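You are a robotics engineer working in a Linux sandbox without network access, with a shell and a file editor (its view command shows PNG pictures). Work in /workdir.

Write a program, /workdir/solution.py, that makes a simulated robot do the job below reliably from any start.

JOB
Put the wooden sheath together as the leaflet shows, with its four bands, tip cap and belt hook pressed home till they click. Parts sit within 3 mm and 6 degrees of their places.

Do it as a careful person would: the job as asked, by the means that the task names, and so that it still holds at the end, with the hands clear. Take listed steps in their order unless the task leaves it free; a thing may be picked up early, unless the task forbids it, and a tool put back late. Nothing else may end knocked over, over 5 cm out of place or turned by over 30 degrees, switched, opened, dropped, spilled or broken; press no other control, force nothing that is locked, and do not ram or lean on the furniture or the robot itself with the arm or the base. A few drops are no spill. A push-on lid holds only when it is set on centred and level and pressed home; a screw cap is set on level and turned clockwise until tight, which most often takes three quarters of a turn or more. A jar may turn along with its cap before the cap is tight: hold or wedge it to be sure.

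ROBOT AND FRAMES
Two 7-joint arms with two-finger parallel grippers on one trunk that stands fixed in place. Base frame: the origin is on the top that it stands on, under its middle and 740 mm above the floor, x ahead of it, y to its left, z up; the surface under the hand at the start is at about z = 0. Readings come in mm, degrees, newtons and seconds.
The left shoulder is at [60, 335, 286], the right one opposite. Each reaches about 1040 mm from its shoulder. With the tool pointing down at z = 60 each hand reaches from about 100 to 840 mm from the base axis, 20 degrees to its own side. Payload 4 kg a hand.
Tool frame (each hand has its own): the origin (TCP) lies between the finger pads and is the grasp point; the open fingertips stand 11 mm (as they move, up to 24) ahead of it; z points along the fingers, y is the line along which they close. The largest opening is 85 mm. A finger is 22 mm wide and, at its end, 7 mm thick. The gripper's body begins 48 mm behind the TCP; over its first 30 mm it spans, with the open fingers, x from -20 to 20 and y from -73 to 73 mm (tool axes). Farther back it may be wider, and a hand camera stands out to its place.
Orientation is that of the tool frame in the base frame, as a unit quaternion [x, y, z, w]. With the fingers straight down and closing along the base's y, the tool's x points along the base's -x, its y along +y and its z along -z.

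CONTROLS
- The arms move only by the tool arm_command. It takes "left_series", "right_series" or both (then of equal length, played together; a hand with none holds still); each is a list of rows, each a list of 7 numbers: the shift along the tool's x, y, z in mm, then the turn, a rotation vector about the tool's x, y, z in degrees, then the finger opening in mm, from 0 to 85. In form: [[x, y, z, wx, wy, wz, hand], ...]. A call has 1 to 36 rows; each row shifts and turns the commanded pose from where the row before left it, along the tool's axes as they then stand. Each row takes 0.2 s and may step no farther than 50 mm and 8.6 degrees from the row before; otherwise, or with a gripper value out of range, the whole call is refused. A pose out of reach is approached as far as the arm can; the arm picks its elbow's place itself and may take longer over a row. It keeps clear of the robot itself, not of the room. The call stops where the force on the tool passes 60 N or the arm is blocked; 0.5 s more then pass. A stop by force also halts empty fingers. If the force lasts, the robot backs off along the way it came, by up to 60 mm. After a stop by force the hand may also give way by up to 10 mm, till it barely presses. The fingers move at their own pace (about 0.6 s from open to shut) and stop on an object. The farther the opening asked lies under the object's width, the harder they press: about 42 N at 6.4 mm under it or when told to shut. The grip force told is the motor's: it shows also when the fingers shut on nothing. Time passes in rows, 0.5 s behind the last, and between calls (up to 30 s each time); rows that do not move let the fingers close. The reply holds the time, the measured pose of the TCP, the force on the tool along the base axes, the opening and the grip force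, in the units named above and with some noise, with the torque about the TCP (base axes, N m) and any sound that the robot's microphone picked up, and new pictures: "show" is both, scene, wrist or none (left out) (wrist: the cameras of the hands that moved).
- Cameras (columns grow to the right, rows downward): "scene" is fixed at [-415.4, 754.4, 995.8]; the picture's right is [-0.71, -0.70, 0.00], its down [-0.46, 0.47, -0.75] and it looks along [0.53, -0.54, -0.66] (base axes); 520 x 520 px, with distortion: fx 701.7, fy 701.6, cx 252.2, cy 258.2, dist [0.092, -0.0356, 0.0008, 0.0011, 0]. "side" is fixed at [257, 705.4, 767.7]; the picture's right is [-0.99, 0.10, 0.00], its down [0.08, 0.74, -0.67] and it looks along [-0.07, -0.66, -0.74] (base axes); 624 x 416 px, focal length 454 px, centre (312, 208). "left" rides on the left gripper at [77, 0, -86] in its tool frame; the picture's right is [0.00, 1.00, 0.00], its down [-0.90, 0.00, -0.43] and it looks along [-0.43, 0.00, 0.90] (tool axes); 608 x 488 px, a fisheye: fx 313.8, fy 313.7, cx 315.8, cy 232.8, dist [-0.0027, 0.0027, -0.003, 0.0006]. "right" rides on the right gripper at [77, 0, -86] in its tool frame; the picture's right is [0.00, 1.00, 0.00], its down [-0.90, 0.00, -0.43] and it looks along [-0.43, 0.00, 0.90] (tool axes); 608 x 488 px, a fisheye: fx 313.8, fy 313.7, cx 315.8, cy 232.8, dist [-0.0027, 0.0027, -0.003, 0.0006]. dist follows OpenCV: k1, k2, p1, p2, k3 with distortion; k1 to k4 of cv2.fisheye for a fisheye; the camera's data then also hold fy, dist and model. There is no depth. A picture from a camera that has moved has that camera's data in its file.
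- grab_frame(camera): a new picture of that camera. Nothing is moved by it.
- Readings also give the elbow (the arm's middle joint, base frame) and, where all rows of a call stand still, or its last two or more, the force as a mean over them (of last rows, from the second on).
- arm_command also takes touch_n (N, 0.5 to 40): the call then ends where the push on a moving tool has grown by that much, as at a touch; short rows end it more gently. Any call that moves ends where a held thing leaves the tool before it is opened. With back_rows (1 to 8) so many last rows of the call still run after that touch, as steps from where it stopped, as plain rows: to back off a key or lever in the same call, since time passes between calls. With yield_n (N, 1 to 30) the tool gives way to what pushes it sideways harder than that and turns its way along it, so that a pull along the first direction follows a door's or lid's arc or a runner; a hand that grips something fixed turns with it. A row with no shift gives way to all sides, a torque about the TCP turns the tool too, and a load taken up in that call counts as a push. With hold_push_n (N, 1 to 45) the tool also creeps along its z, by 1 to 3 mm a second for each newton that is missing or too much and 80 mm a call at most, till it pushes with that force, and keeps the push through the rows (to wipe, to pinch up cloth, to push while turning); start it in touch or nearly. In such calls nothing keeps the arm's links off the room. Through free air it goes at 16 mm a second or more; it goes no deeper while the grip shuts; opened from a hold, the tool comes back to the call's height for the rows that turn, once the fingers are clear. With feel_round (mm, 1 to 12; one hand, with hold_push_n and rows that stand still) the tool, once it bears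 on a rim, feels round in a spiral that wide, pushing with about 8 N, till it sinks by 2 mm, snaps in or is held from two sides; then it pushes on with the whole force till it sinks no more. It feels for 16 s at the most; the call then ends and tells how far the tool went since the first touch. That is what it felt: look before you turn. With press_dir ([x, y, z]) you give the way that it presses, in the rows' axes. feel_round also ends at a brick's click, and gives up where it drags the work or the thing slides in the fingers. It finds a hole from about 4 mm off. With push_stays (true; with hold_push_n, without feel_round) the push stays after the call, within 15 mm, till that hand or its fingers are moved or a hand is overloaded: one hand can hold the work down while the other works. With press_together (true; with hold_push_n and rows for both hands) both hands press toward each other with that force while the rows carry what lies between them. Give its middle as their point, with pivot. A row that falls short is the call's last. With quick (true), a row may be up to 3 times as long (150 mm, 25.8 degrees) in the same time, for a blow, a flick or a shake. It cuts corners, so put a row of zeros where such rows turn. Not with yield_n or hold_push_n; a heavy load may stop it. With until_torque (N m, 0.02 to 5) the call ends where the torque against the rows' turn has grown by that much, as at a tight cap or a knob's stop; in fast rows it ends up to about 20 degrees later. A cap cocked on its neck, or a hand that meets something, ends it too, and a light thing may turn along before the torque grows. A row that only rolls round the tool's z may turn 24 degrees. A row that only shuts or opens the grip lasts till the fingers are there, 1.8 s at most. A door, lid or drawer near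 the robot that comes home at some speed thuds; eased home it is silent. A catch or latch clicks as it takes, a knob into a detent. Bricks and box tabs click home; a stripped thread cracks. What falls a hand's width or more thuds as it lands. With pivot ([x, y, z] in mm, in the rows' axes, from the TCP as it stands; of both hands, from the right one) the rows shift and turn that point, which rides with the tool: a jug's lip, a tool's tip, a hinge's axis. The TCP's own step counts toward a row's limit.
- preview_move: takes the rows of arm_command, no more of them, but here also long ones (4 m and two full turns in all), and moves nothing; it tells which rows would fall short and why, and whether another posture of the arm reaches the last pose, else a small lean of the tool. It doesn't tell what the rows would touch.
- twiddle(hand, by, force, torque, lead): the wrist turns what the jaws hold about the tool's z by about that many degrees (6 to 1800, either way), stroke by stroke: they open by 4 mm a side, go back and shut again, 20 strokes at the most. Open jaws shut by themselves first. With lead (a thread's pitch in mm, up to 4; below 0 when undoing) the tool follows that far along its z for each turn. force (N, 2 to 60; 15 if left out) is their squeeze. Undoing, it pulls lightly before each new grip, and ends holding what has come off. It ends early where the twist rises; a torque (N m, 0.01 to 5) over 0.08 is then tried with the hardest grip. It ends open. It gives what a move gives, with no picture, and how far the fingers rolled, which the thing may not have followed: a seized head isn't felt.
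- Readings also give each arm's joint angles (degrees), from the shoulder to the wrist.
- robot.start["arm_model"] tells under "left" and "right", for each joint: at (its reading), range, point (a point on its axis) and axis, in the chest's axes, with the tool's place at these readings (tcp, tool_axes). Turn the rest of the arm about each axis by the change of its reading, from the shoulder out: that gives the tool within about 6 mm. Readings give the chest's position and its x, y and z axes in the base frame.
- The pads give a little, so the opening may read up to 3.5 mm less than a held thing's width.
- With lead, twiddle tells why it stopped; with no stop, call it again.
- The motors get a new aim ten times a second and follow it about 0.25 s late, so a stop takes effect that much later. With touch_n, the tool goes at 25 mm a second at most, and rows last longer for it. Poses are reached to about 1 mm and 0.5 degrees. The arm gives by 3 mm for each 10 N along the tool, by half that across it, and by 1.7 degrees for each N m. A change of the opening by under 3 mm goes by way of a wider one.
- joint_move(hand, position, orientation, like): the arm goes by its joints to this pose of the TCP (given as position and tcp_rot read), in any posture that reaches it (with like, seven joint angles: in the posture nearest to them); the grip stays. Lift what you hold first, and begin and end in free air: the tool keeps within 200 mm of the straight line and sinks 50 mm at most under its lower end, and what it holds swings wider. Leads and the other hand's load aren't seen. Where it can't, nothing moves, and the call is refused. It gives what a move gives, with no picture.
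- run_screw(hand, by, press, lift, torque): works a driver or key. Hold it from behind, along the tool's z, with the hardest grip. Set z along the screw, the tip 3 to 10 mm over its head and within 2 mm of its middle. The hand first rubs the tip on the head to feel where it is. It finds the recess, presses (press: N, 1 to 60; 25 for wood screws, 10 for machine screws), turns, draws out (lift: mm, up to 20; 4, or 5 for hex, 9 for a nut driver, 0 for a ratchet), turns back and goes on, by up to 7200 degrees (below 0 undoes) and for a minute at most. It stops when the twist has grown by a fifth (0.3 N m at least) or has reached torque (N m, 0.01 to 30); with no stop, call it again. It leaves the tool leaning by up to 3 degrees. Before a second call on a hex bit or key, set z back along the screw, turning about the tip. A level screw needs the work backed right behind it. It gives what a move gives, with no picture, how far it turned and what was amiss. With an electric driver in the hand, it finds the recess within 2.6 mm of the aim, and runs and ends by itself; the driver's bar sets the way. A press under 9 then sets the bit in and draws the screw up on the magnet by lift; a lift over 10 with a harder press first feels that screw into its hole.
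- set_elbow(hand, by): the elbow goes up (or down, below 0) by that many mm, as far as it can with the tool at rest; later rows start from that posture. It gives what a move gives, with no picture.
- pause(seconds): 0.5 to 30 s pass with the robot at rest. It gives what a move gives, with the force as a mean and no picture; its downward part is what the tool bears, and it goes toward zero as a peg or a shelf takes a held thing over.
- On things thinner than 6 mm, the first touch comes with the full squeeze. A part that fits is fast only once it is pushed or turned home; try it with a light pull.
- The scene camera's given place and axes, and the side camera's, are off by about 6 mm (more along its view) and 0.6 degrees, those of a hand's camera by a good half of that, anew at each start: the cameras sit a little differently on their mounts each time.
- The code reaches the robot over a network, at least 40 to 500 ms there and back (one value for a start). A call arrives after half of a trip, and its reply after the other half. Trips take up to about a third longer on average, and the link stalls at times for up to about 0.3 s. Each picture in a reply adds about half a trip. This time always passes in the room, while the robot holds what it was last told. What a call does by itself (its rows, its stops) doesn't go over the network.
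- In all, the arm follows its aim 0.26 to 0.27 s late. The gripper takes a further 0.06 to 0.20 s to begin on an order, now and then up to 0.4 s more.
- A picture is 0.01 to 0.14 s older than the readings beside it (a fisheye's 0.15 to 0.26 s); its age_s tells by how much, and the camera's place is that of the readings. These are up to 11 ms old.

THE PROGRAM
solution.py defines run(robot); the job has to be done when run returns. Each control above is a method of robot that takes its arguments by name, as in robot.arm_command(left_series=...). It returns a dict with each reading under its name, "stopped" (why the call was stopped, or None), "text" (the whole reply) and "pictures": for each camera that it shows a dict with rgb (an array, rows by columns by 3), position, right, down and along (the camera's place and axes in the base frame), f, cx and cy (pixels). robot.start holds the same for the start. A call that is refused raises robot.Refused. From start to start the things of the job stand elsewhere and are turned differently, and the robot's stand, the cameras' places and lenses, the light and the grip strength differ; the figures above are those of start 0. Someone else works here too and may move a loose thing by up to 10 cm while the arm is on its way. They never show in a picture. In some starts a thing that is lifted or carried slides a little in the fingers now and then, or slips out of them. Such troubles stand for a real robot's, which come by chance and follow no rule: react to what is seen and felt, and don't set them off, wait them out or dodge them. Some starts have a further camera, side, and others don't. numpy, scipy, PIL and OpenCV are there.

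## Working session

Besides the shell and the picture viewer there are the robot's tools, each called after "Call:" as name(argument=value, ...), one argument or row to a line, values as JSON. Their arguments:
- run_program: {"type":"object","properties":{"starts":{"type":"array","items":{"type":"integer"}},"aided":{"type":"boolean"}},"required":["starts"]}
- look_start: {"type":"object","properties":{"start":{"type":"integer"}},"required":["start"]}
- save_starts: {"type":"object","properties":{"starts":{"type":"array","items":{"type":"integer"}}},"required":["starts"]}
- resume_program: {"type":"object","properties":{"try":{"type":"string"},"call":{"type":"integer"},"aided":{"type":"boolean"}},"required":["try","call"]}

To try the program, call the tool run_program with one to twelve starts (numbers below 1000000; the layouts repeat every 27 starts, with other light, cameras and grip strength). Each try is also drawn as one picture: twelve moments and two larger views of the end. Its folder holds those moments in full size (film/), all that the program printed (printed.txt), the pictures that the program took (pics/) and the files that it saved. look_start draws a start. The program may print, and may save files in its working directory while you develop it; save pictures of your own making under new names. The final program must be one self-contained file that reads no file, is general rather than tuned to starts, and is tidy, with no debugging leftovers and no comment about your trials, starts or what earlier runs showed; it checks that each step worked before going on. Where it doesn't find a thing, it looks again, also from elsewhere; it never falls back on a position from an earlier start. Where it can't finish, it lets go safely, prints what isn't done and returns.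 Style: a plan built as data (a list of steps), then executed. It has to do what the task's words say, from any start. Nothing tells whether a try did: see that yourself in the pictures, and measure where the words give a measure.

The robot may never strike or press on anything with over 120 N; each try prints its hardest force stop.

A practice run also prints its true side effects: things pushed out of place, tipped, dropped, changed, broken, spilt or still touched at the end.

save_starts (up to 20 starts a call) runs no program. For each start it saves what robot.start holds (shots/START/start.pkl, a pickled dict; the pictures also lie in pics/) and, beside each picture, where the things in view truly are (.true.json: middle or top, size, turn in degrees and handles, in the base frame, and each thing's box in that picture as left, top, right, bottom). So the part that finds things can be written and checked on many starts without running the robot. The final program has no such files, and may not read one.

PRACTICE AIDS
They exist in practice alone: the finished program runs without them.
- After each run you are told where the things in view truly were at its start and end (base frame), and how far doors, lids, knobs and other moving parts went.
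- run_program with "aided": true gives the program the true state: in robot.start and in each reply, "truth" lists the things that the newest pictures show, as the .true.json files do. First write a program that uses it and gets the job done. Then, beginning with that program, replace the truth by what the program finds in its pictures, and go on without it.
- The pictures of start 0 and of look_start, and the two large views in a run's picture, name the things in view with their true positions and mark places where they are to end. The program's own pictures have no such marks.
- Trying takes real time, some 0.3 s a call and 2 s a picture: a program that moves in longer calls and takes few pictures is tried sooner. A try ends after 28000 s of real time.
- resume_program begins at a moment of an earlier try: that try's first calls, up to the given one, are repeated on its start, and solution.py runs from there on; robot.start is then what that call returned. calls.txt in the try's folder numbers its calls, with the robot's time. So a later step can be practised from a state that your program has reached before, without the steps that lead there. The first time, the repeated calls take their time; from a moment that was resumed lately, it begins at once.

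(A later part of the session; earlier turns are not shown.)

```bash
cd /workdir; cat src/80_banding.py; cat dev/trace.py dev/f.sh dev/st.py; ls runs/036_start14 | head -30
```

```text
# ---------------------------------------------------------------- bands and cap: one hand holds the sheath, the other slides them on

TIP_X, TIP_Z = 335.0, 9.9
# For each part: where its origin is when it is home (x, z), how far its leading edge is ahead of that, and where the sheath is held.
BRASS_SEATS = {BANDS[0]: (77.5, 14.2, 7.5, 42), BANDS[1]: (142.5, 13.3, 7.5, 106), BANDS[2]: (207.5, 12.4, 7.5, 166),
               BANDS[3]: (267.5, 11.5, 7.5, 166), CAP: (315.0, 10.6, 0.0, 166)}
BALANCED_X = 106        # held nearer to the mouth than this, the sheath tips in the fingers
WAITING_X = 180.0       # where the first band is left while the sheath is taken anew by its mouth
LIFTS = 14.0, 45.0
BUTT = grip_pose((-16, 0, 0.5), 0, 0, 0)    # the shut fingers, upright behind the mouth


def holder_hold(x):
    """The hand leans toward the mouth, away from the other one."""
    return Hold(low_corner(x, 1.5, 0, WORK_LEAN, wood_width(x)), wood_width(x))


def stand_costs(bench, room, holder, poses):
    """What it costs to work on the sheath at each of some poses, with this hand holding it and the arms not crossed."""
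    needs = [(holder, holder_hold(x).pose, wood_width(x)) for x in (42, 106, 166)] + [(holder, BUTT, 0)] * (not bench.brass[0].home)
    places = [(shape, x, z + 1.5) for shape, (x, z, _, _) in BRASS_SEATS.items()] + [(BANDS[0], TIP_X + 25, TIP_Z + LIFTS[1])]
    needs += [(holder.other, shift(x, 0, z) @ HOLDS[shape][0].pose, HOLDS[shape][0].width) for shape, x, z in places]
    askew = np.abs(wrap(heading(poses) + 90 * holder.side))
    costs = np.where(askew < 50, askew / 100 + np.abs(wrap(heading(poses) - heading(bench.body.pose))) / 150, np.inf)
    for hand, tool, _ in needs:
        able = np.flatnonzero(np.isfinite(costs))
        costs[able[~room.in_reach(hand.side, poses[able] @ tool) | (wrist_of(poses[able] @ tool)[:, 0] < 180)]] = np.inf
    able = np.flatnonzero(np.isfinite(costs))
    costs[able[room.gap(placed(poses[able], thinned(SHEATH.skin, 12))) < -2]] = np.inf
    for hand, tool, width in needs:
        able = np.flatnonzero(np.isfinite(costs))
        costs[able] += grasp_costs(bench, room, hand, poses[able] @ tool, width)[0] / 3
    return costs + norm(placed(poses, SHEATH.middle[None])[:, 0] - bench.body.middle) / 500


def best_stands(bench, room):
    """The easiest poses for working on the sheath, and what the very best costs."""
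    spots, yaws = table_grid((460, 0), 260, 20).reshape(-1, 3), np.arange(-180, 180, 10)
    poses = np.array([shift(*spot) for spot in spots])[:, None] @ np.array([turn(z=yaw) @ SHEATH.rests[0] for yaw in yaws])
    poses = poses.reshape(-1, 4, 4)
    costs = np.min([stand_costs(bench, room, hand, poses) for hand in bench.hands], 0)
    return [poses[i] for i in np.argsort(costs)[:8] if costs[i] < costs.min() + 0.3], costs.min()


def clear_stand(bench):
    """Move one thing out of the best place for working on the sheath; tells whether that could be done."""
    for pose in best_stands(bench, bench.room(bare=True))[0][:1]:
        line = placed(pose, [(x, 0, 0) for x in range(-30, 440, 15)])
        in_the_way = [thing for thing in bench.loose() if thing is not bench.body and gap_to(thing, line) < 65]
        return any(move_away(bench, thing, line, 75) for thing in sorted(in_the_way, key=lambda thing: gap_to(thing, line)))
    return False


def find_holder(bench):
    """The hand that is to hold the sheath; where the two hands cannot work well on it as it lies, it is first carried elsewhere."""
    body = bench.body
    for _ in range(5):
        locate(bench, body)
        room, holder = bench.room(body), bench.hands[int(heading(body.pose) > 0)]
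        here = stand_costs(bench, room, holder, body.pose[None])[0]
        if np.isfinite(here) and bench.stand_chosen:
            return holder
        poses, cost = best_stands(bench, room)
        bench.stand_chosen = True
        if here > cost + 0.8:
            carry(bench, body, poses)
        elif np.isinf(here) and not clear_stand(bench):
            break
    raise Trouble("no place was found where both hands can work on the sheath")


def grasp_at(bench, hand, thing, hold):
    """The grasp of a thing where it lies on the table, be it the sheath or a part on it."""
    costs, openings = grasp_costs(bench, bench.room(bench.body), hand, (thing.pose @ hold.pose)[None], hold.width)
    return Grasp(hand, hold, thing.pose, openings[0], costs[0])


def place_on_sheath(bench, part):
    return (inverse(bench.body.pose) @ part.pose)[:3, 3]


def slide(bench, worker, x, z, y=0.0, **how):
    """Move the held part to a place on the sheath; tells whether it was stopped."""
    return worker.move(bench.body.pose @ shift(x, y, z) @ inverse(worker.load.seat), **how)


def check_loads(bench):
    if not all(hand.has_load() for hand in bench.hands if hand.load):
        raise Trouble("something slipped out of the fingers")


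def slide_along(bench, worker, x, z):
    """Slide the held part along the sheath; where it catches on an edge, back off and try a little to the side."""
    part = worker.load
    way = np.sign(x - place_on_sheath(bench, part)[0])
    for dy, dz in ((0, 0), (0, 1), (1, 0.5), (-1, 0.5), (0, -1), (0, 2), (2, 0), (-2, 0), (0, -2), (0, 3.5), (0, -3.5)):
        if dy or dz:
            slide(bench, worker, place_on_sheath(bench, part)[0] - 4 * way, z + dz, dy, step=2)
        stopped = slide(bench, worker, x, z + dz, dy, step=5, touch_n=5)
        check_loads(bench)
        if not stopped or (x - place_on_sheath(bench, part)[0]) * way < 1:
            return
    raise Trouble(f"the {part.shape.name} is stuck on the sheath")


def shove(bench, worker, force):
    """Push the held part toward the mouth till it resists with this force, or pull if that is below 0; tells whether it resisted."""
    worker.ease()
    way = -np.sign(force) * bench.body.pose[:3, 0]
    stopped = worker.move(shift(*(1.3 * abs(force) + (10 if force > 0 else 3)) * way) @ worker.tool, 0.8, touch_n=abs(force))
    check_loads(bench)
    return bool(stopped)


def push_home(bench, worker):
    """Press the held part against its seat till it clicks; one that has clicked before need only stand a light pull."""
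    part, rig, clicks = worker.load, bench.rig, bench.rig.clicks
    x, z, _, _ = BRASS_SEATS[part.shape]
    if place_on_sheath(bench, part)[0] > x + 7:
        slide_along(bench, worker, x + 4, z)
    for force in (6, 9):
        if rig.clicks == clicks:
            shove(bench, worker, force)
        if rig.clicks > clicks or (part.clicked and shove(bench, worker, -3)):
            part.clicked = part.home = True
            return


def on_sheath(bench, part, margin=10.0):
    if part not in bench.brass:
        return False
    x, y, z = place_on_sheath(bench, part)
    return 60 < x < TIP_X - margin and abs(y) < 10 and abs(z - 12) < 10


def leave_on_sheath(bench, worker):
    part = worker.load
    x, z, _, _ = BRASS_SEATS[part.shape]
    let_go(worker, worker.width + 12, bench.body)
    part.seat = shift(x if part.home else max(part.seat[0, 3], x), 0, z)


def lay_down(bench):
    """Lower the sheath gently to where it lay, together with a loose part that a hand may hold on it, and draw both hands clear."""
    body, worker = bench.body, bench.body.carrier.other
    if worker.load and worker.load.home:
        leave_on_sheath(bench, worker)
    hands = [hand for hand in bench.hands if hand.load is body or on_sheath(bench, hand.load)]
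    floor = 1.8 if any(hand.load is not body for hand in hands) else rest_height(bench, body)
    back = np.clip((body.carrier.grasp.pose - body.pose)[:2, 3], -10, 10)
    for aside, stop, step in ((back, floor + 4, 6.0), ((0, 0), floor - 1, 0.7)):
        gripped_at = placed(inverse(body.pose), body.carrier.tool[:3, 3])[0]
        move = np.r_[aside, min(stop - placed(body.pose, (gripped_at, 0, 0))[2], -0.01)]
        steps = np.linspace(0, move, int(np.ceil(norm(move) / step)) + 1)[1:]
        if bench.rig.play({hand: np.array([shift(*each) @ hand.tool for each in steps]) for hand in hands}, touch_n=7):
            break
    body.ride(None)
    for hand in sorted(hands, key=lambda hand: hand.load is body):
        if hand.load is body:
            let_go(hand, hand.width + 12)
        else:
            leave_on_sheath(bench, hand)
    body.pose = shift(*body.pose[:2, 3], floor) @ turn(z=heading(body.pose))
    rise_together(bench, [hand for hand in bench.hands if hand in hands or not hand.load], HOVER, 12)


def rise_together(bench, hands, by, step):
    heights = np.linspace(0, by, int(np.ceil(by / step)) + 1)[1:]
    bench.rig.play({hand: np.array([shift(z=z) @ hand.tool for z in heights]) for hand in hands}, still=1)


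def thread(bench, part):
    """Bring a band or the cap over the tip of the lifted sheath, and home if the holding hand leaves room for that."""
    body = bench.body
    locate(bench, part)
    holder = find_holder(bench)
    look_over(bench)
    if not all(earlier.home for earlier in bench.brass[:bench.brass.index(part)]):
        return
    worker, hold = holder.other, HOLDS[part.shape][0]
    x, z, lead, held_at = BRASS_SEATS[part.shape]
    ends = [Grasp(hand, each, part.pose, cost=0.0 if (hand, each) == (worker, hold) else np.inf)
            for hand, each in itertools.product(bench.hands, HOLDS[part.shape])]
    fetch(bench, part, ends)
    before_tip = shift(TIP_X + lead + 12, 0, TIP_Z)
    bench.hover(worker, shift(z=LIFTS[1]) @ body.pose @ before_tip @ hold.pose)
    room = bench.room(body)
    low = shift(z=LIFTS[0]) @ body.pose @ before_tip
    clear = room.gap(placed(low, part.shape.skin)) > 3 and min(room.hand_gaps(low @ hold.pose, hold.width, hold.width)) > 3
    take(bench, body, grasp_at(bench, holder, body, holder_hold(max(held_at, BALANCED_X))))
    lift(holder, LIFTS[0] if clear else LIFTS[1])
    if worker.move(body.pose @ before_tip @ inverse(part.seat), 10, still=1, touch_n=5):
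        raise Trouble(f"the {part.shape.name} met something before the tip")
    views = [holder.picture(), worker.picture()]
    look_in_hand(bench, holder, views)
    look_in_hand(bench, worker, views[1:])
    worker.settle(body.pose @ shift(TIP_X + lead + 4, 0, TIP_Z) @ inverse(part.seat), step=5)
    slide_along(bench, worker, TIP_X + lead - 6, TIP_Z)
    if lead:
        slide_along(bench, worker, TIP_X + lead - 16, z + 0.3)
    if held_at < BALANCED_X:
        bench.squared = False
        slide_along(bench, worker, WAITING_X, z + 0.3)
    else:
        push_home(bench, worker)
    lay_down(bench)


def take_both(bench, part, held_at, height):
    """Take hold of the sheath and of a part that is on it, and lift them; gives the hand that has the part."""
    body, holder = bench.body, find_holder(bench)
    worker, hold = holder.other, HOLDS[part.shape][0]
    look_over(bench)
    if part.carrier is not body:
        raise Trouble(f"the {part.shape.name} is not on the sheath")
    take(bench, body, grasp_at(bench, holder, body, holder_hold(held_at)))
    worker.grasp = grasp_at(bench, worker, part, hold)
    worker.opening = worker.grasp.opening
    bench.hover(worker, worker.grasp.tool)
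    close_on(bench, worker, part, hold)
    part.ride(worker)
    worker.load, worker.gripped = part, worker.width
    rise_together(bench, bench.hands, height, min(height / 2, 6))
    check_loads(bench)
    return worker


def square_halves(bench):
    """The front has some play on its pegs, and the first band holds only where the halves lie flush.

    So that band is pressed home while the halves are free to slide, and butt with their mouth against the other hand's fingers.
    """
    body, band = bench.body, bench.brass[0]
    x, z, _, held_at = BRASS_SEATS[band.shape]
    worker = take_both(bench, band, held_at, 1.5)
    if place_on_sheath(bench, band)[0] > x + 6:
        slide_along(bench, worker, x + 4, z)
    holder, butt = worker.other, body.pose @ BUTT
    let_go(holder, holder.width + 12, worker)
    holder.rise(HOVER, 12)
    holder.opening = 0.0
    if holder.move(shift(z=HOVER) @ butt, 15, still=2) or holder.move(butt, 5, touch_n=4):
        raise Trouble("the fingers met something behind the sheath's mouth")
    push_home(bench, worker)
    body.pose = body.pose @ shift(place_on_sheath(bench, band)[0] - x)
    bench.squared = True
    lay_down(bench)


def press(bench, part):
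    """Press home a part that is on the sheath; one that will not click is taken off again."""
    x, z, _, held_at = BRASS_SEATS[part.shape]
    worker = take_both(bench, part, held_at, 1.5)
    push_home(bench, worker)
    if not part.home:
        slide_along(bench, worker, max(x + 4, WAITING_X), z)
    lay_down(bench)
    if not part.home:
        take_off(bench, part)


def take_off(bench, part):
    """A part fits only one way round, which does not show; so put it aside, to be threaded the next way."""
    _, z, lead, held_at = BRASS_SEATS[part.shape]
    worker = take_both(bench, part, max(held_at, BALANCED_X), LIFTS[1])
    slide_along(bench, worker, TIP_X + lead + 15, z)
    lay_down(bench)
    stow(bench, worker)
    part.pose = part.pose @ part.shape.looks[-1 - part.turnings % 2]
    part.clicked, part.turnings = False, part.turnings + 1


def brass_along(view, pose, xs):
    """How much the sheath's top looks like brass at some places along it: yellower than the wood, or white with a glint."""
    heights = np.interp(xs, (77, 325), (29.5, 22))
    strip = placed(pose, [np.c_[xs, np.full(len(xs), y), heights] for y in range(-10, 11, 2)])
    tones = [view.sample(np.ascontiguousarray(tone), strip) for tone in view.tones]
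    red, yellow, light = (tone - np.median(tone[:, xs < 300]) for tone in tones)
    brass = np.maximum(ramp(yellow, 0.04, 0.16), ramp(red, -0.04, -0.1) * ramp(light, 0, 0.1) * grown(ramp(yellow, 0.1, 0.2), 12))
    return closed(brass.astype(np.float32), 3).mean(0)


def look_over(bench):
    """Find where along the sheath each brass part is, and whether the hook stands in its slot."""
    body, view, xs = bench.body, look_at_body(bench), np.arange(50, 400, 0.5)
    brass = brass_along(view, body.pose, xs)
    for part in [part for part in bench.brass[::-1] if part.carrier is body]:
        (x, z, lead, _), half = BRASS_SEATS[part.shape], round(np.ptp(part.shape.points[:, 0]))
        match = np.convolve(brass, np.r_[np.full(6, -1 / 12), np.full(2 * half + 1, 0.5 / half), np.full(6, -1 / 12)], "same")
        places = xs - part.shape.middle[0]
        best = np.where((places > x - 4) & (places - lead < TIP_X), match, 0).argmax()
        if match[best] > 0.25:
            brass[max(best - half, 0):] = 0
            part.home = part.home and places[best] < x + 3
            part.seat = shift(x if part.home else max(places[best] - 0.5, x), 0, z)
        elif not part.home:
            part.lose()
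    if bench.hook.carrier is body:
        right, high = (likeness(view, HOOK, shift(z=z) @ bench.hook.pose, 1)[0] for z in (0, 8))
        if right < max(high, 0.3):
            bench.hook.lose()
import pickle as _pk, time as _tm, os as _os, sys as _sys
from PIL import Image as _Im
np.set_printoptions(suppress=True, linewidth=200, precision=1, floatmode='fixed')
_LOG = open('trace.txt', 'w'); _N = [0]; _V = [0]; _B = [None]; _FITS = []; _RESUME = None; _PICS = {}; _HEARD = []; _VIEWS = []
_T = [0]; _CAP = [9, 2300]
class _Stop(BaseException): pass
def _log(*a, **k): print(*a, file=_LOG, flush=True, **k)
class _Rec:
    def __init__(s, r): s.r = r; s.start = r.start; s.Refused = r.Refused
    def __getattr__(s, n):
        f = getattr(s.r, n)
        def g(**kw):
            out = f(**kw); _N[0] += 1
            if n == 'arm_command':
                how = {k: v for k, v in kw.items() if 'series' not in k}
                extra = [l.replace('the force on the tool changed by as much as was asked', 'force').replace('stopped in ', '').split('; the commanded')[0][:200] for l in out['text'].split('\n') if not l.startswith(('left_', 'right_', 'chest', 'time', 'left joints', 'right joints')) and 'joints allow' not in l and 'head pan' not in l]
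                for h in ('left', 'right'):
                    if h + '_series' in kw and (how or extra or _V[0]):
                        _log('     ', _N[0], h[0], np.array(out[h + '_position']), 'F', np.array(out.get(h + '_mean force', out[h + '_force'])), 'T', (100 * np.array(out[h + '_ft_torque'])).round().astype(int), 'w', out[h + '_gripper_width'], 'touch' * ('touch_n' in how), extra or '')
            elif n == 'preview_move' and 'short' in out['text']: _log('      preview', re.sub(r'row \d+(, \d+)+|would fall short|\(1 is at the shoulder\)', '', out['text'])[:110].replace('\n', ' '), _B[0].hands[int('right_series' in kw)].reading('joint angles').round().astype(int))
            elif n == 'joint_move': _log('  JOINT MOVE', kw['hand'], _B[0].hands[int('right' == kw['hand'])].reading('joint angles'), '->', np.array(out[kw['hand'] + '_joint angles']), f'@{_N[0]}')
            if n == 'grab_frame': _PICS[id(out['pictures'][kw['camera']]['rgb'])] = _N[0]
            _HEARD.extend(f'{w.strip()}@{_N[0]}' for w in re.findall(r'heard:(.*)', out['text']))
            if out.get('truth'): s.truth = out['truth']
            return out
        return g
def _wrap(name, tell=lambda *a, **k: ''):
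    f = globals()[name]
    def g(*a, **k):
        _log(f'  {name} @{_N[0]}', tell(*a, **k)); return f(*a, **k)
    globals()[name] = g
def _g(g): return f'{g.hand.name} lean {np.degrees(np.arcsin(-g.tool[2, 0])):.0f} w{g.hold.width:.0f} open {g.opening:.0f} cost {g.cost:.1f} at {g.tool[:3, 3]} yaw {to_stance(g.tool)[3]:.0f}'
_wrap('take', lambda b, t, g: t.shape.name + ' ' + _g(g)); _wrap('put_down', lambda b, g: _g(g)); _wrap('sink'); _wrap('nudge', lambda b, t: t.shape.name); _wrap('make_room'); _wrap('let_go', lambda h, *a: f'{h.name} F {h.reading("force")}'); _wrap('free_hands'); _wrap('start_afresh'); _wrap('press_down'); _wrap('lay_down'); _wrap('take_off'); _wrap('clear_stand'); _wrap('move_away', lambda b, t, *a: t.shape.name); _wrap('find_perched'); _wrap('stow'); _wrap('push_home'); _wrap('take_stock', lambda b, *a: [t.shape.name for t in missing(b.things)])
_wrap('shove', lambda b, w, f: f'{f} from {place_on_sheath(b, w.load)}'); _wrap('slide_along', lambda b, w, x, z: f'{place_on_sheath(b, w.load)} -> {x} {z}')
_settle = Hand.settle
def _s(h, goal, *a, **k):
    n = _N[0]; _settle(h, goal, *a, **k); _log(f'      settle x{_N[0] - n}', h.tool[:3, 3] - goal[:3, 3], to_six(h.tool @ inverse(goal))[3:])
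Hand.settle = _s
_push = push_home
def push_home(*a):
    _V[0] = 1
    try: return _push(*a)
    finally: _V[0] = 0
_fit = fit
def fit(shape, pose, views, *a, **k):
    out = _fit(shape, pose, views, *a, **k); who = _sys._getframe(1).f_code.co_name
    if who not in ('recognise', 'find_leaflet', '<listcomp>', 'find_perched'):
        ax = k.get('axes', pose); d = ax[:3, :3].T @ (placed(out[0], shape.middle) - placed(pose, shape.middle)); r = ax[:3, :3].T @ to_six(out[0] @ inverse(pose))[3:]
        _log(f'    fit#{len(_FITS)} {who} {shape.name} support {out[1]:.2f} d', d, r, 'at', placed(out[0], shape.middle), f'{heading(out[0]):.2f}', end=' ')
        T = getattr(_B[0].rig.robot, 'truth', None)
        if T:
            t = min(T, key=lambda t: norm(np.array(t['centre']) - placed(out[0], shape.middle))); _log('T', np.array(t['centre']).astype(int), int(t['yaw']), t['tilt'], end='')
        _log()
        _FITS.append(dict(who=who, shape=shape.name, before=pose, after=out[0], support=out[1], others=[(o.shape.name, o.pose) for o in k.get('others', ())], axes=ax,
                          views=[dict(id=id(v), rgb=v.rgb, focal=v.focal, centre=v.centre, fisheye=v.fisheye, bends=v.bends, pose=v.pose, tool=v.tool, opening=v.opening) for v in views[:2]]))
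    return out
_recognise = recognise
def recognise(views, shape, near, floor, others, *a):
    out = _recognise(views, shape, near, floor, others, *a)
    if shape in (PEG, HOOK): _log(f'    recognise {shape.name} @{_N[0]}', near, f'{out[0]:.2f}', placed(out[1], shape.middle), f'yaw {heading(out[1]):.0f} up {out[1][2, 2]:.0f}')
    return out
_visit = visit
def visit(bench, views, spots, shapes, floor, count):
    out = _visit(bench, views, spots, shapes, floor, count)
    if len(shapes) > 1:
        for r in out: _log('    found', np.array([100 * s for s, _ in r]).round().astype(int), placed(r[0][1], shapes[0].middle))
    return out
_picture = Hand.picture
def _p(h):
    v = _picture(h); _VIEWS.append((_N[0], h.name, v.tool, v.opening, h.mount)); return v
Hand.picture = _p
_calibrate = calibrate
def calibrate(h, *a):
    m = h.mount; g = _calibrate(h, *a); _log('    calibrate', h.name, len(a[0]), g, h.mount[:3, 3] - m[:3, 3], to_six(h.mount @ inverse(m))[3:] * 10); return g
_likeness = likeness
def likeness(view, shape, pose, *a):
    out = _likeness(view, shape, pose, *a); who = _sys._getframe(2).f_code.co_name
    if who == 'look_over' and shape is HOOK: _log(f'      likeness {shape.name} {out[0]:.2f}')
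    return out
_look_over = look_over
def look_over(b):
    _look_over(b); _log('    home', [int(p.home) for p in b.brass], end=''); _log('    seats', np.array([p.seat[0, 3] - BRASS_SEATS[p.shape][0] for p in b.brass if p.carrier is b.body]))
_count_pegs = count_pegs
def count_pegs(b):
    _count_pegs(b); _log('    pegs', [p.carrier is b.body for p in b.pegs])
_SH = {s.name: s for s in (BACK, FRONT, SHEATH, PEG, CAP, HOOK, PLATE, LEAFLET, *BANDS)}
def _all(b): return [b.body, b.front, b.hook, *b.pegs, *b.brass, b.plate, b.leaflet]
def _save(b):
    A = _all(b)
    _pk.dump(dict(things=[(t.shape.name, t.seat, t.lost, t.home, A.index(t.carrier) if t.carrier in A else None, t in b.things) for t in A], mounts=[h.mount for h in b.hands], openings=[h.opening for h in b.hands], active=b.hands.index(b.active)), open(f'state_{_N[0]}.pkl', 'wb'))
def _load(b, f):
    S = _pk.load(open(f, 'rb')); A = _all(b); _N[0] = int(f.split('_')[-1][:-4])
    for t, (n, seat, lost, home, c, _) in zip(A, S['things']): t.shape, t.seat, t.lost, t.home, t.clicked, t.carrier = _SH[n], seat, lost, home, home, None if c is None else A[c]
    b.things = [t for t, s in zip(A, S['things']) if s[-1]]; b.note_leaflet(b.leaflet.pose); b.rig.clicks = sum(t.home for t in A); b.stand_chosen = any(t.carrier is b.body for t in b.brass); b.surveyed = True; b.active = b.hands[S['active']]
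    for h, m, o in zip(b.hands, S['mounts'], S['openings']): h.mount, h.opening = m, o
_make_plan = make_plan
def make_plan(bench):
    _B[0] = bench
    if _RESUME: _load(bench, _RESUME)
    plan = _make_plan(bench)
    for step in plan:
        def act(b, step=step, f=step.action):
            _log(f'== {step.name} @{_N[0]} t={b.rig.reply["time"]:.0f} cpu={_tm.process_time():.0f}')
            if b.surveyed: _save(b)
            try: f(b)
            except Exception as e:
                _log('  TROUBLE', e, f'@{_N[0]}'); _T[0] += 1
                if not isinstance(e, Trouble): import traceback; _log(traceback.format_exc())
                if _T[0] > _CAP[0]: print(step.name, e, 'ABORT'); raise _Stop
                raise
            if b.rig.reply["time"] > _CAP[1]: print(step.name, 'ABORT by time'); raise _Stop
        step.action = act
    return plan
_run = run
def run(robot):
    if _RESUME:
        robot.start.setdefault('pictures', {})
        if not all(h in robot.start['pictures'] for h in ('left', 'right')):
            for h in ('left', 'right'): robot.start['pictures'][h] = _pk.load(open('/workdir/shots/0/start.pkl', 'rb'))['pictures'][h]
    try: _run(_Rec(robot))
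    except _Stop: pass
    finally:
        import cv2 as _c
        seen = {}
        for F in _FITS:
            for v in F['views']: v['rgb'] = seen.setdefault(id(v['rgb']), _c.imencode('.png', v['rgb'])[1])
        _pk.dump(_FITS, open('fits.pkl', 'wb')); _pk.dump((_VIEWS, {h.name: h.mount for h in _B[0].hands}), open('views.pkl', 'wb')); print('cpu', round(_tm.process_time()), 'heard', ' '.join(_HEARD))
_find_perched = find_perched
def find_perched(*a):
    p = _find_perched(*a)
    if p is not None: _log('    perched', placed(p, FRONT.middle), Rotation.from_matrix(p[:3, :3]).as_euler('ZYX', degrees=True))
    return p
f () 
{ 
    sed "s/\['head pan[^]]*\]'\]//; s/, 'head pan[^]]*\]'//" runs/${R:-036}_start$1/trace.txt | awk -v a=$2 -v b=$3 '{ if (match($0,/@[0-9]+/)) n=substr($0,RSTART+1,RLENGTH-1)+0; else if ($1 ~ /^[0-9]+$/) n=$1+0 } n>=a && n<=b' | cut -c1-165
}
show () 
{ 
    grep -B$3 -A$4 -m$5 "$2" runs/${R:-036}_start$1/trace.txt | sed "s/'head pan[^]]*\]'//" | grep -v "settle\|recognise" | cut -c1-160
}
import sys,pickle; sys.path.insert(0,'/workdir/dev')
from stub import *
SH={s.name:s for s in (BACK,FRONT,SHEATH,PEG,CAP,HOOK,PLATE,LEAFLET,*BANDS)}
def load(run,call,n=0):
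    b=Bench(Stub(n)); S=pickle.load(open(f'/workdir/runs/{run}/state_{call}.pkl','rb'))
    A=[b.body,b.front,b.hook,*b.pegs,*b.brass,b.plate,b.leaflet]
    for t,(nm,seat,lost,home,c,_) in zip(A,S['things']): t.shape,t.seat,t.lost,t.home,t.clicked,t.carrier=SH[nm],seat,lost,home,home,None if c is None else A[c]
    b.things=[t for t,s in zip(A,S['things']) if s[-1]]; b.note_leaflet(b.leaflet.pose); b.surveyed=True; b.active=b.hands[S['active']]
    for h,m in zip(b.hands,S['mounts']): h.mount=m
    return b
calls.txt
film.png
fits.pkl
printed.txt
solution.py
state_1085.pkl
state_1100.pkl
state_1119.pkl
state_1226.pkl
state_1230.pkl
state_1234.pkl
state_1338.pkl
state_163.pkl
state_194.pkl
state_215.pkl
state_240.pkl
state_273.pkl
state_373.pkl
state_399.pkl
state_467.pkl
state_510.pkl
state_584.pkl
state_666.pkl
state_700.pkl
state_940.pkl
state_949.pkl
state_973.pkl
trace.txt
views.pkl
```

```bash
cd /workdir; source dev/f.sh; grep -n "hook" runs/036_start14/trace.txt | cut -c1-170 | head -60; echo; f 14 1085 1230 | grep -v settle | head -70
```

```text
6:  take_stock @97 ['back', 'front', 'belt hook', 'peg', 'peg', 'peg', 'peg', 'band 1', 'band 2', 'band 3', 'band 4', 'tip cap', 'plate']
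17:    recognise belt hook @127 [946.0 -68.0  15.0] 0.16 [928.8 -57.6  13.0] yaw 148 up 1
18:    recognise belt hook @130 [926.0 -48.0  15.0] 0.31 [909.9 -42.2  13.0] yaw 0 up -1
19:    recognise belt hook @137 [914.0 196.0  15.0] 0.23 [934.8 194.6  13.0] yaw -180 up 1
20:    recognise belt hook @140 [662.0  80.0  15.0] 0.10 [658.2  81.7  13.0] yaw 5 up 1
92:  take_stock @285 ['belt hook', 'peg']
93:    recognise belt hook @290 [ -42.0 -280.0   15.0] 0.37 [ -58.8 -291.3   13.0] yaw -90 up -1
94:    recognise belt hook @295 [ -58.8 -291.3   13.0] 0.12 [ -80.3 -298.3   13.0] yaw -90 up -1
95:    recognise belt hook @300 [ 278.0 -172.0   15.0] 0.10 [ 275.4 -189.1    8.8] yaw -3 up -0
96:    recognise belt hook @303 [514.0 -84.0  15.0] 0.15 [517.3 -71.8   8.8] yaw -8 up -0
97:    recognise belt hook @306 [466.0 -76.0  15.0] 0.23 [458.7 -82.9  13.0] yaw -3 up 1
320:  take_stock @706 ['belt hook', 'band 4']
322:    recognise belt hook @764 [-42.0  56.0  15.0] 0.28 [-58.7  76.2  13.0] yaw -90 up -1
323:    recognise belt hook @774 [ -42.0 -108.0   15.0] 0.20 [-58.6 -94.6  13.0] yaw -88 up -1
324:    recognise belt hook @785 [-38.0  84.0  15.0] 0.32 [-58.9  74.0  13.0] yaw 90 up -1
325:    recognise belt hook @791 [838.0 100.0  15.0] 0.15 [832.7  79.9  13.0] yaw 89 up 1
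326:    recognise belt hook @799 [906.0 108.0  15.0] 0.05 [903.4  93.0   8.8] yaw -31 up -0
327:    recognise belt hook @802 [406.0 216.0  15.0] 0.14 [419.1 216.5   8.8] yaw 165 up 0
328:  take_stock @840 ['belt hook', 'band 4']
329:    recognise belt hook @860 [ 954.0 -168.0   15.0] 0.86 [ 944.7 -158.6   13.0] yaw 136 up 1
330:    recognise belt hook @863 [ 944.7 -158.6   13.0] 0.86 [ 944.8 -158.7   13.0] yaw 136 up 1
451:== put the belt hook in @1085 t=1623 cpu=107
452:  TROUBLE no way was found to move the belt hook @1085
455:  nudge @1089 belt hook
458:== put the belt hook in @1100 t=1647 cpu=108
459:  take_stock @1106 ['belt hook']
460:    recognise belt hook @1112 [ 966.0 -180.0   15.0] 0.86 [ 960.0 -175.6   13.0] yaw 140 up 1
461:    recognise belt hook @1115 [ 960.0 -175.6   13.0] 0.85 [ 959.6 -175.3   13.0] yaw 139 up 1
462:  TROUBLE no way was found to move the belt hook @1115
465:  nudge @1119 belt hook
466:== put the belt hook in @1119 t=1671 cpu=110
467:  TROUBLE no way was found to move the belt hook @1119
470:  nudge @1123 belt hook
476:  take_stock @1214 ['sheath', 'belt hook', 'plate']
479:    recognise belt hook @1223 [ 970.0 -184.0   15.0] 0.87 [ 960.4 -175.1   13.0] yaw 140 up 1
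480:    recognise belt hook @1226 [ 960.4 -175.1   13.0] 0.86 [ 960.1 -175.6   13.0] yaw 140 up 1
481:== put the belt hook in @1226 t=1811 cpu=126
482:  TROUBLE no way was found to move the belt hook @1226
485:  nudge @1230 belt hook
486:== put the belt hook in @1230 t=1817 cpu=127
487:  TROUBLE no way was found to move the belt hook @1230
490:  nudge @1234 belt hook
491:== put the belt hook in @1234 t=1822 cpu=128
492:  TROUBLE no way was found to move the belt hook @1234
495:  nudge @1238 belt hook
501:  take_stock @1326 ['sheath', 'belt hook', 'plate']
504:    recognise belt hook @1335 [ 970.0 -184.0   15.0] 0.87 [ 960.1 -175.2   13.0] yaw 140 up 1
505:    recognise belt hook @1338 [ 960.1 -175.2   13.0] 0.86 [ 959.9 -175.4   13.0] yaw 140 up 1
506:== put the belt hook in @1338 t=1954 cpu=143
507:  TROUBLE no way was found to move the belt hook @1338

== put the belt hook in @1085 t=1623 cpu=107
  TROUBLE no way was found to move the belt hook @1085
  free_hands @1085 
  make_room @1089 
  nudge @1089 belt hook
      1098 r [ 905.4 -109.3   35.2] F [ 0.1 -0.1  0.0] T [ 1 -1 -1] w 0.2 touch 
      1099 r [ 927.1 -148.5   38.0] F [ 0.0  0.5 -0.1] T [-3  1  1] w 0.2 touch 
== put the belt hook in @1100 t=1647 cpu=108
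  take_stock @1106 ['belt hook']
    recognise belt hook @1112 [ 966.0 -180.0   15.0] 0.86 [ 960.0 -175.6   13.0] yaw 140 up 1
    recognise belt hook @1115 [ 960.0 -175.6   13.0] 0.85 [ 959.6 -175.3   13.0] yaw 139 up 1
  TROUBLE no way was found to move the belt hook @1115
  free_hands @1115 
  make_room @1119 
  nudge @1119 belt hook
== put the belt hook in @1119 t=1671 cpu=110
  TROUBLE no way was found to move the belt hook @1119
  free_hands @1119 
  make_room @1123 
  nudge @1123 belt hook
  start_afresh @1123 
== look the table over @1123 t=1676 cpu=111
    calibrate right 6 696 [ 0.7  0.0 -0.2] [ 0.5 -1.2 -0.9]
    calibrate left 6 588 [-0.7 -0.3 -0.1] [-0.5  2.1  0.1]
    fit#64 survey leaflet support 0.61 d [ 0.1 -0.3  0.0] [-0.0  0.0 -0.0] at [ 578.5 -217.4  132.5] 176.22 T [ 577 -243  133] 176 0
  take_stock @1214 ['sheath', 'belt hook', 'plate']
    fit#65 find_halves sheath support 0.81 d [-1.9 -2.1  0.0] [-0.0  0.0  2.3] at [596.0  68.7  16.5] 98.28 T [596  69  22] 98 0
    fit#66 find_plate plate support 0.21 d [-0.4 -0.6 -0.0] [ 0.0 -0.0 -0.0] at [889.4  27.9  11.0] -90.02 T [ 960 -175   14] 139 0
    recognise belt hook @1223 [ 970.0 -184.0   15.0] 0.87 [ 960.4 -175.1   13.0] yaw 140 up 1
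    recognise belt hook @1226 [ 960.4 -175.1   13.0] 0.86 [ 960.1 -175.6   13.0] yaw 140 up 1
== put the belt hook in @1226 t=1811 cpu=126
  TROUBLE no way was found to move the belt hook @1226
  free_hands @1226 
  make_room @1230 
  nudge @1230 belt hook
== put the belt hook in @1230 t=1817 cpu=127
  TROUBLE no way was found to move the belt hook @1230
  free_hands @1230 
```

```bash
cd /workdir; cat dev/kin.py dev/stub.py dev/lay.py; ls shots; cat shots/14/pics/*scene*.true.json 2>/dev/null | head -c 3000
```

```text
"""kinematic rehearsal of the whole plan: kin.py MODE seeds..."""
import sys,pickle,glob,time,io,contextlib; sys.path.insert(0,'/workdir/dev')
import lib as L
from stub import *
class KS(Stub):
    def __init__(s,n):
        super().__init__(n); s.n=n; s.start['left_joint angles']=s.state['left_joint angles']=[0,20,0,90,0,60,0]; s.minw={'left':0,'right':0}; s.state.update({'text':'','stopped':None}); s.calls=0
        for h in s.minw: s.state[h+'_mean force']=[0,0,0]
    def arm_command(s,**kw):
        st=super().arm_command(**kw); s.calls+=1
        for h in s.minw:
            if h+'_series' in kw:
                st[h+'_gripper_width']=max(st[h+'_gripper_width'],s.minw[h])
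        return st
    def set_elbow(s,**kw): return s.state
def rest_pose(shape,c,yaw,k=0,floor=0): return shift(c[0],c[1],floor)@turn(z=yaw)@shape.rests[k]
def lay_out(b,n,rng,mode):
    T=truth(n); b.note_leaflet(leaflet(n)); d=90*round(heading(b.leaflet.pose)/90); near=lambda y:d+wrap(2*(y-d))/2
    pegs=list(b.pegs)
    for t in T:
        nm,c,y=t['name'],t['centre'],t['yaw']
        if 'back' in nm: b.body.pose=rest_pose(BACK,c,near(y+14))
        elif 'front' in nm: b.front.pose=rest_pose(FRONT,c,near(y))
        elif 'peg' in nm: pegs.pop().pose=rest_pose(PEG,c,(y+100)*(t["tilt"]>45),int(t['tilt']>45),11*(c[2]>15))
        elif 'band' in nm: k={58:0,53:1,48:2,43:3}[int(max(t['size']))]; b.brass[k].pose=rest_pose(BANDS[k],c,near(y+38*(k==3)))
        elif 'cap' in nm: b.brass[4].pose=rest_pose(CAP,c,near(y+12))
        elif 'hook' in nm: b.hook.pose=rest_pose(HOOK,c,y+180*rng.integers(2),int(t['tilt']>45))
    fs=sorted(glob.glob(f'/workdir/runs/0[23]*_start{n}/state_*'))
    if fs:
        S=pickle.load(open(sorted([f for f in fs if f.split('/')[-2]==fs[-1].split('/')[-2]],key=lambda s:int(s.split('_')[-1][:-4]))[0],'rb'))['things']
        if S[12][1] is not None: b.plate.pose=S[12][1]
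        if norm(S[0][1][:3,3]-b.body.pose[:3,3])<25: b.body.pose=S[0][1]
    def free(t,pose): r=b.room(t); P=placed(pose,t.shape.skin); return r.gap(P,False)>-0.5 and r.wall_gap(P).min()>20 and P[:,0].min()>0
    PY={0:390,2:390,3:390,10:390,23:390,13:340,22:340,4:290,5:290,19:290,21:290,24:290,15:240,25:240,18:240,7:190,17:190}
    b.plate.pose=shift(272.4-50*(n==7),PY[n]) if n in PY else shift(109.8,-27.7)@turn(z=90) if n in (8,11,20) else shift(890.7,27.7)@turn(z=-90)
    for p in pegs:
        while True:
            q=b.body.pose@shift(rng.uniform(-150,200),rng.uniform(-120,200))@PEG.rests[0]
            if free(p,q): p.pose=q; break
    note=''
    if mode:
        for t in rng.choice([b.body,b.front,b.hook,*b.pegs,*b.brass],3,replace=False):
            if t is b.body and any(p.middle[2]>15 for p in b.pegs): continue
            for _ in range(50):
                c=t.middle+np.r_[unit(rng.normal(size=2))*rng.uniform(20,100),0]
                if mode==1: q=rest_pose(t.shape,c,heading(t.pose)+rng.uniform(-40,40)) if t.shape is not PEG else rest_pose(PEG,c,0)
                else:
                    c=c+(np.array([400,0,0])-c)*rng.uniform()*(t.shape.colour!='wood')
                    q=rest_pose(t.shape,c,rng.uniform(-180,180) if t.shape.colour!='wood' else heading(t.pose)+rng.uniform(-30,30),rng.integers(len(t.shape.rests)))
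                    q=q@shift(*t.shape.middle)@t.shape.looks[rng.integers(len(t.shape.looks))]@shift(*-t.shape.middle)
                if free(t,q): t.pose=q; note+=f' {t.shape.name}@{t.middle.round().astype(int).tolist()}'; break
    return note
LOG=[]; real={k:getattr(L,k) for k in('close_on','take','put_down','make_plan')}
def close_on(b,h,t,hold): b.rig.robot.minw[h.name]=hold.width; real['close_on'](b,h,t,hold)
real["let_go"]=L.let_go
def let_go(h,*a): h.rig.robot.minw[h.name]=0; real["let_go"](h,*a)
L.let_go=let_go
def shove(b,w,f): b.rig.clicks+=1; return True
def take(b,t,g): real['take'](b,t,g); LOG.append((t.shape.name,g))
def afresh(b): b.stand_chosen=False
def look_at(b): L.look_at_body(b)
def press_down(h,f): h.rig.clicks+=1
L.close_on,L.shove,L.take,L.start_afresh,L.look_over,L.press_down=close_on,shove,take,afresh,look_at,press_down
L.confirm=L.look_in_hand=lambda *a,**k:None; L.find_room=lambda b:b.note_leaflet(leaflet(b.rig.robot.n));
def nudge(b,t):
    real['nudge'](b,t)
    if t.lost: t.pose=shift(*(b.active.tool[:3,3]-t.middle)*0)@shift(*W[0]*35)@t.pose
    print('nudged',t.shape.name,t.middle.round(),W[0].round(1))
W=[np.zeros(3)]; real['nudge']=L.nudge; L.nudge=nudge; _mv=L.Hand.move
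def mv(h,g,step=25.,**k):
    if k.get('touch_n')==8: W[0]=unit(g[:3,3]-h.tool[:3,3])
    return _mv(h,g,step,**k)
L.Hand.move=mv; L.Hand.picture=lambda h:True; L.count_pegs=lambda b:L.look_at_body(b,30)
def rehearse(seed,mode,verbose=False):
    n=seed%27; rng=np.random.default_rng(seed); robot=KS(n); LOG.clear(); info={}
    def survey(b):
        info['b']=b; info['note']=lay_out(b,n,rng,mode); b.surveyed=True
        for t in [b.hook,*b.pegs,*b.brass]:
            if not(b.look(t.middle,175) or b.look(t.middle,260)): print('no look',t.shape.name,t.middle)
    L.survey=survey; L.MOST_TRIES=7; t0=time.time(); out=io.StringIO()
    with contextlib.redirect_stdout(sys.stdout if verbose else out): L.run(robot)
    import collections; c=collections.Counter(n for n,_ in LOG)
    lines=[l[:60] for l in out.getvalue().strip().split('\n') if 'put together' not in l]
    print(seed,n,'OK ' if 'put together' in out.getvalue() else 'FAIL',f'{time.time()-t0:.0f}s rows {robot.rows} takes',' '.join(f'{c[s.name]}' for s in(PEG,BACK,FRONT,SHEATH,*BANDS,CAP,HOOK)),f'worst {max([0]+[g.cost for _,g in LOG]):.1f}',list(dict.fromkeys(lines)),info['note'] if lines else '',flush=True)
    return info['b']
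if __name__=='__main__':
    for s in sys.argv[2:]: rehearse(int(s),int(sys.argv[1]))
import sys,pickle,glob; sys.path.insert(0,'/workdir/dev')
from lib import *
from lay import truth
np.set_printoptions(suppress=True,linewidth=160,precision=1)
class Stub:
    class Refused(Exception): pass
    def __init__(s,n):
        s.start=pickle.load(open(f'/workdir/shots/{n}/start.pkl','rb')); s.state=dict(s.start); s.T={}; s.rows=0
        for h in('left','right'):
            T=shift(*s.start[h+'_position']); T[:3,:3]=Rotation.from_quat(s.start[h+'_tcp_rot']).as_matrix(); s.T[h]=T
    def arm_command(s,**kw):
        s.state=dict(s.state)
        for h,side in(('left',1),('right',-1)):
            for r in kw.get(h+'_series',[]):
                assert norm(np.array(r[:3]))<=50 and norm(np.array(r[3:6]))<=8.6
                s.T[h]=s.T[h]@from_six(r[:6]); s.state[h+'_gripper_width']=r[6]; s.rows+=1
            T=s.T[h]; s.state.update({h+'_position':T[:3,3],h+'_tcp_rot':Rotation.from_matrix(T[:3,:3]).as_quat(),h+'_elbow':elbow_of(side,T,10)})
        return s.state
    def preview_move(s,**kw): return {'text':'ok'}
    def set_elbow(s,**kw): return s.state
    def grab_frame(s,camera): return s.start
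def leaflet(n):
    t=[t for t in truth(n) if 'leaflet' in t['name']][0]; return shift(*t['centre'][:2])@turn(z=t['yaw'])
if __name__=='__main__':
    for n in range(27):
        b=Bench(Stub(n)); b.note_leaflet(leaflet(n)); out=[]
        for h in b.hands:
            b=Bench(Stub(n)); b.note_leaflet(leaflet(n)); h=b.hands[h.side<0]
            try: b.park(h); b.park(h.other); out.append(b.rig.robot.rows)
            except Trouble as e: out.append(str(e))
        print(n,[b.parks[h][:3,3].round().tolist() for h in b.hands],out)
import json,glob,numpy as np,pickle
def truth(s):
    out={}
    for f in sorted(glob.glob(f'/workdir/shots/{s}/pics/*.true.json')):
        for t in json.load(open(f))['things']:
            out[(t['name'],tuple(t['centre']))]=t
    return list(out.values())
if __name__=='__main__':
    import cv2
    S=np.full((5*330,6*310,3),255,np.uint8)
    for s in range(27):
        oy,ox=(s//6)*330,(s%6)*310
        px=lambda p:(int(ox+155-p[1]*.28),int(oy+300-p[0]*.28))
        cv2.rectangle(S,(ox,oy),(ox+309,oy+329),(200,200,200)); cv2.putText(S,str(s),(ox+4,oy+18),0,.6,(0,0,0),2)
        for c,r in(((0,0),48),((60,330),50),((60,-330),50)): cv2.circle(S,px(c),int(r*.28),(120,120,120),1)
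        for t in truth(s):
            c=np.array(t['centre']); n=t['name']; y=np.radians(t['yaw']); X=np.array([np.cos(y),np.sin(y),0]); Y=np.array([-X[1],X[0],0])
            box=lambda a,b,col:cv2.polylines(S,[np.array([px(c+i*a*X+j*b*Y) for i,j in((1,1),(1,-1),(-1,-1),(-1,1))])],True,col,1)
            if 'leaflet' in n: box(210,96,(255,0,0)); cv2.line(S,px(c+210*X+96*Y),px(c-210*X+96*Y),(255,0,0),3)
            elif 'front' in n: box(171,30,(0,140,255)); cv2.circle(S,px(c-150*X),3,(0,0,0))
            elif 'back' in n: box(171,30,(0,200,0))
            elif 'peg' in n: cv2.circle(S,px(c),2,(0,0,255) if t['tilt']<45 else (255,0,255),-1)
            elif 'band' in n: cv2.putText(S,str({58:1,53:2,48:3,43:4}[int(max(t['size']))]),(px(c)[0]-5,px(c)[1]+5),0,.45,(0,100,160),1)
            elif 'cap' in n: cv2.putText(S,'c',(px(c)[0]-5,px(c)[1]+5),0,.5,(0,100,160),1)
            else: box(25,9,(0,0,120))
    cv2.imwrite('pics/a.png',S)
0
1
10
11
12
13
14
15
16
17
18
19
2
20
21
22
23
24
25
26
3
4
5
6
7
8
9
{"time_s": 0.0, "things": [{"name": "sheath back", "centre": [656.0, 57.0, 6.0], "size": [11.0, 73.0, 342.0], "yaw": 178.0, "tilt": 90, "foot_top_z": [0.0, 11.0], "box": [153, 249, 289, 380]}, {"name": "carved sheath front", "centre": [582.0, -66.0, 9.0], "size": [342.0, 73.0, 18.0], "yaw": 179.0, "tilt": 0, "foot_top_z": [0.0, 19.0], "box": [132, 214, 277, 310]}, {"name": "sheath peg", "centre": [556.0, 170.0, 8.0], "size": [6.0, 6.0, 16.0], "yaw": 132.0, "tilt": 0, "foot_top_z": [0.0, 16.0], "box": [313, 301, 317, 309]}, {"name": "sheath peg", "centre": [663.0, 85.0, 19.0], "size": [6.0, 6.0, 16.0], "yaw": -133.0, "tilt": 0, "foot_top_z": [11.0, 27.0], "box": [238, 306, 242, 314]}, {"name": "sheath peg", "centre": [916.0, 201.0, 8.0], "size": [6.0, 6.0, 16.0], "yaw": 106.0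, "tilt": 0, "foot_top_z": [0.0, 16.0], "box": [172, 454, 177, 462]}, {"name": "sheath peg", "centre": [890.0, 107.0, 8.0], "size": [6.0, 6.0, 16.0], "yaw": 22.0, "tilt": 0, "foot_top_z": [0.0, 16.0], "box": [144, 402, 149, 410]}, {"name": "brass band", "centre": [409.0, 58.0, 16.0], "size": [32.0, 58.0, 15.0], "yaw": 25.0, "tilt": 90, "foot_top_z": [0.0, 32.0], "box": [301, 225, 331, 247]}, {"name": "brass band", "centre": [365.0, 179.0, 15.0], "size": [30.0, 53.0, 15.0], "yaw": -172.0, "tilt": 90, "foot_top_z": [0.0, 30.0], "box": [365, 240, 394, 264]}, {"name": "brass band", "centre": [276.0, 39.0, 14.0], "size": [28.0, 48.0, 15.0], "yaw": 151.0, "tilt": 90, "foot_top_z": [0.0, 28.0], "box": [339, 192, 354, 215]}, {"name": "brass band", "centre": [361.0, -81.0, 13.0], "size": [26.0, 43.0, 15.0], "yaw": 132.0, "tilt": 90, "foot_top_z": [0.0, 27.0], "box": [270, 190, 288, 209]}, {"name": "brass tip cap", "centre": [156.0, 95.0, 12.0], "size": [25.0, 36.0, 35.0], "yaw": -28.0, "tilt": 90, "foot_top_z": [0.0, 25.0], "box": [386, 182, 407, 201]}, {"name": "belt hook", "centre": [939.0, -61.0, 14.0], "size": [51.0, 18.0, 27.0], "yaw": 131.0, "tilt": 0, "foot_top_z": [0.0, 27.0], "box": [35, 354, 71, 370]}, {"name": "sheath leaflet", "centre": [577.0, -243.0, 133.0], "size": [420.0, 193.0, 265.0], "yaw": 176.0, "tilt": 0, "foot_top_z": [0.0, 265.0], "box": [13, 61, 258, 289]}]}
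```

```bash
cd /workdir; source dev/f.sh; for s in 25 7 10 17; do echo "--- $s"; grep -n "TROUBLE" runs/036_start$s/trace.txt | cut -c1-150; done; echo; show 25 TROUBLE 6 12 3
```

```text
--- 25
70:  TROUBLE the peg is not where it was @240
149:  TROUBLE no way was found to move the band 1 @379
157:  TROUBLE no way was found to move the band 1 @386
165:  TROUBLE no way was found to move the band 1 @393
--- 7
108:  TROUBLE the front met something over its place @316
143:  TROUBLE the front did not go in @384
413:  TROUBLE the right arm was stopped on its way @829
481:  TROUBLE the sheath did not come up @943
--- 10
72:  TROUBLE the right hand found no free way @211
--- 17
65:  TROUBLE the right arm was stopped on its way @239
87:  TROUBLE no way was found to move the peg @286
308:  TROUBLE the band 4 did not come up @656

      233 l [ 189.8 -168.3   34.2] F [-0.9  0.1  0.6] T [-2  1  1] w 6.1 touch 
      235 l [ 189.6 -169.4   30.3] F [-0.2  0.8  1.9] T [ 0  4 -1] w 6.1 touch 
  let_go @235 left F [-0.2  0.8  1.9]
  take @237 peg left lean 15 w6 open 22 cost 0.3 at [ 179.8 -179.7   34.5] yaw 120
    fit#13 confirm peg support 0.24 d [0.1 4.6 0.0] [ 0.0  0.0 -0.0] at [ 176.0 -182.2    7.8] 120.00 T [ 181 -181    3] -73 90
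  TROUBLE the peg is not where it was @240
  free_hands @240 
== put peg 3 in @244 t=441 cpu=45
  take @244 peg left lean 15 w6 open 22 cost 0.3 at [163.0 -39.6  34.5] yaw 105
    fit#14 confirm peg support 1.00 d [ 0.4  0.1 -0.0] [ 0.0 -0.0  0.0] at [162.9 -39.6   7.8] 105.00 T [163 -40   8] 44 0
      248 l [163.0 -39.4  50.1] F [-0.4  0.3  0.2] T [0 0 2] w 22.0 touch 
      250 l [162.4 -38.5  36.0] F [ 0.0  0.1 -0.8] T [-6  2 -2] w 22.0 touch 
    fit#15 look_in_hand peg support 0.56 d [0.4 0.0 0.0] [-0.0 -0.1  0.0] at [202.8 126.3  56.6] 122.79 T [203 126  57] 62 2
    fit#16 confirm back support 0.88 d [-0.3 -0.1 -0.0] [ 0.0 -0.0 -0.0] at [236.9  -1.3   5.5] -87.08 T [237  -2   6] -101 90
  sink @257 
      258 l [202.4 127.0  49.6] F [0.0 0.2 0.1] T [-1  1  0] w 6.0 touch 
--
      371 l [332.9 -12.5  25.6] F [-0.4 -0.6 -2.0] T [7 1 0] w 53.3 touch 
      373 l [332.8 -10.8  22.6] F [-0.2 -0.2  0.8] T [9 2 5] w 53.3 touch 
  let_go @373 left F [-0.2 -0.2  0.8]
    fit#28 confirm sheath support 0.88 d [-1.0  0.6  0.0] [-0.0 -0.0  0.3] at [340.6 -59.0  14.7] -89.72 T [341 -60  20] -90 0
    home [0, 0, 0, 0, 0]    seats []
  TROUBLE no way was found to move the band 1 @379
  free_hands @379 
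  make_room @383 
  move_away @383 band 3
  nudge @383 band 1
== slide band 1 on @383 t=676 cpu=59
    fit#29 confirm sheath support 0.89 d [ 0.7  0.2 -0.0] [-0.0 -0.0  0.0] at [340.8 -59.7  14.7] -89.68 T [341 -60  20] -90 0
    home [0, 0, 0, 0, 0]    seats []
  TROUBLE no way was found to move the band 1 @386
  free_hands @386 
  make_room @390 
  move_away @390 band 3
  nudge @390 band 1
== slide band 1 on @390 t=686 cpu=61
    fit#30 confirm sheath support 0.88 d [ 0.0  0.0 -0.0] [-0.0 -0.0  0.0] at [340.8 -59.7  14.7] -89.68 T [341 -60  20] -90 0
    home [0, 0, 0, 0, 0]    seats []
  TROUBLE no way was found to move the band 1 @393
  free_hands @393 
  make_room @397 
  move_away @397 band 3
  nudge @397 band 1
```

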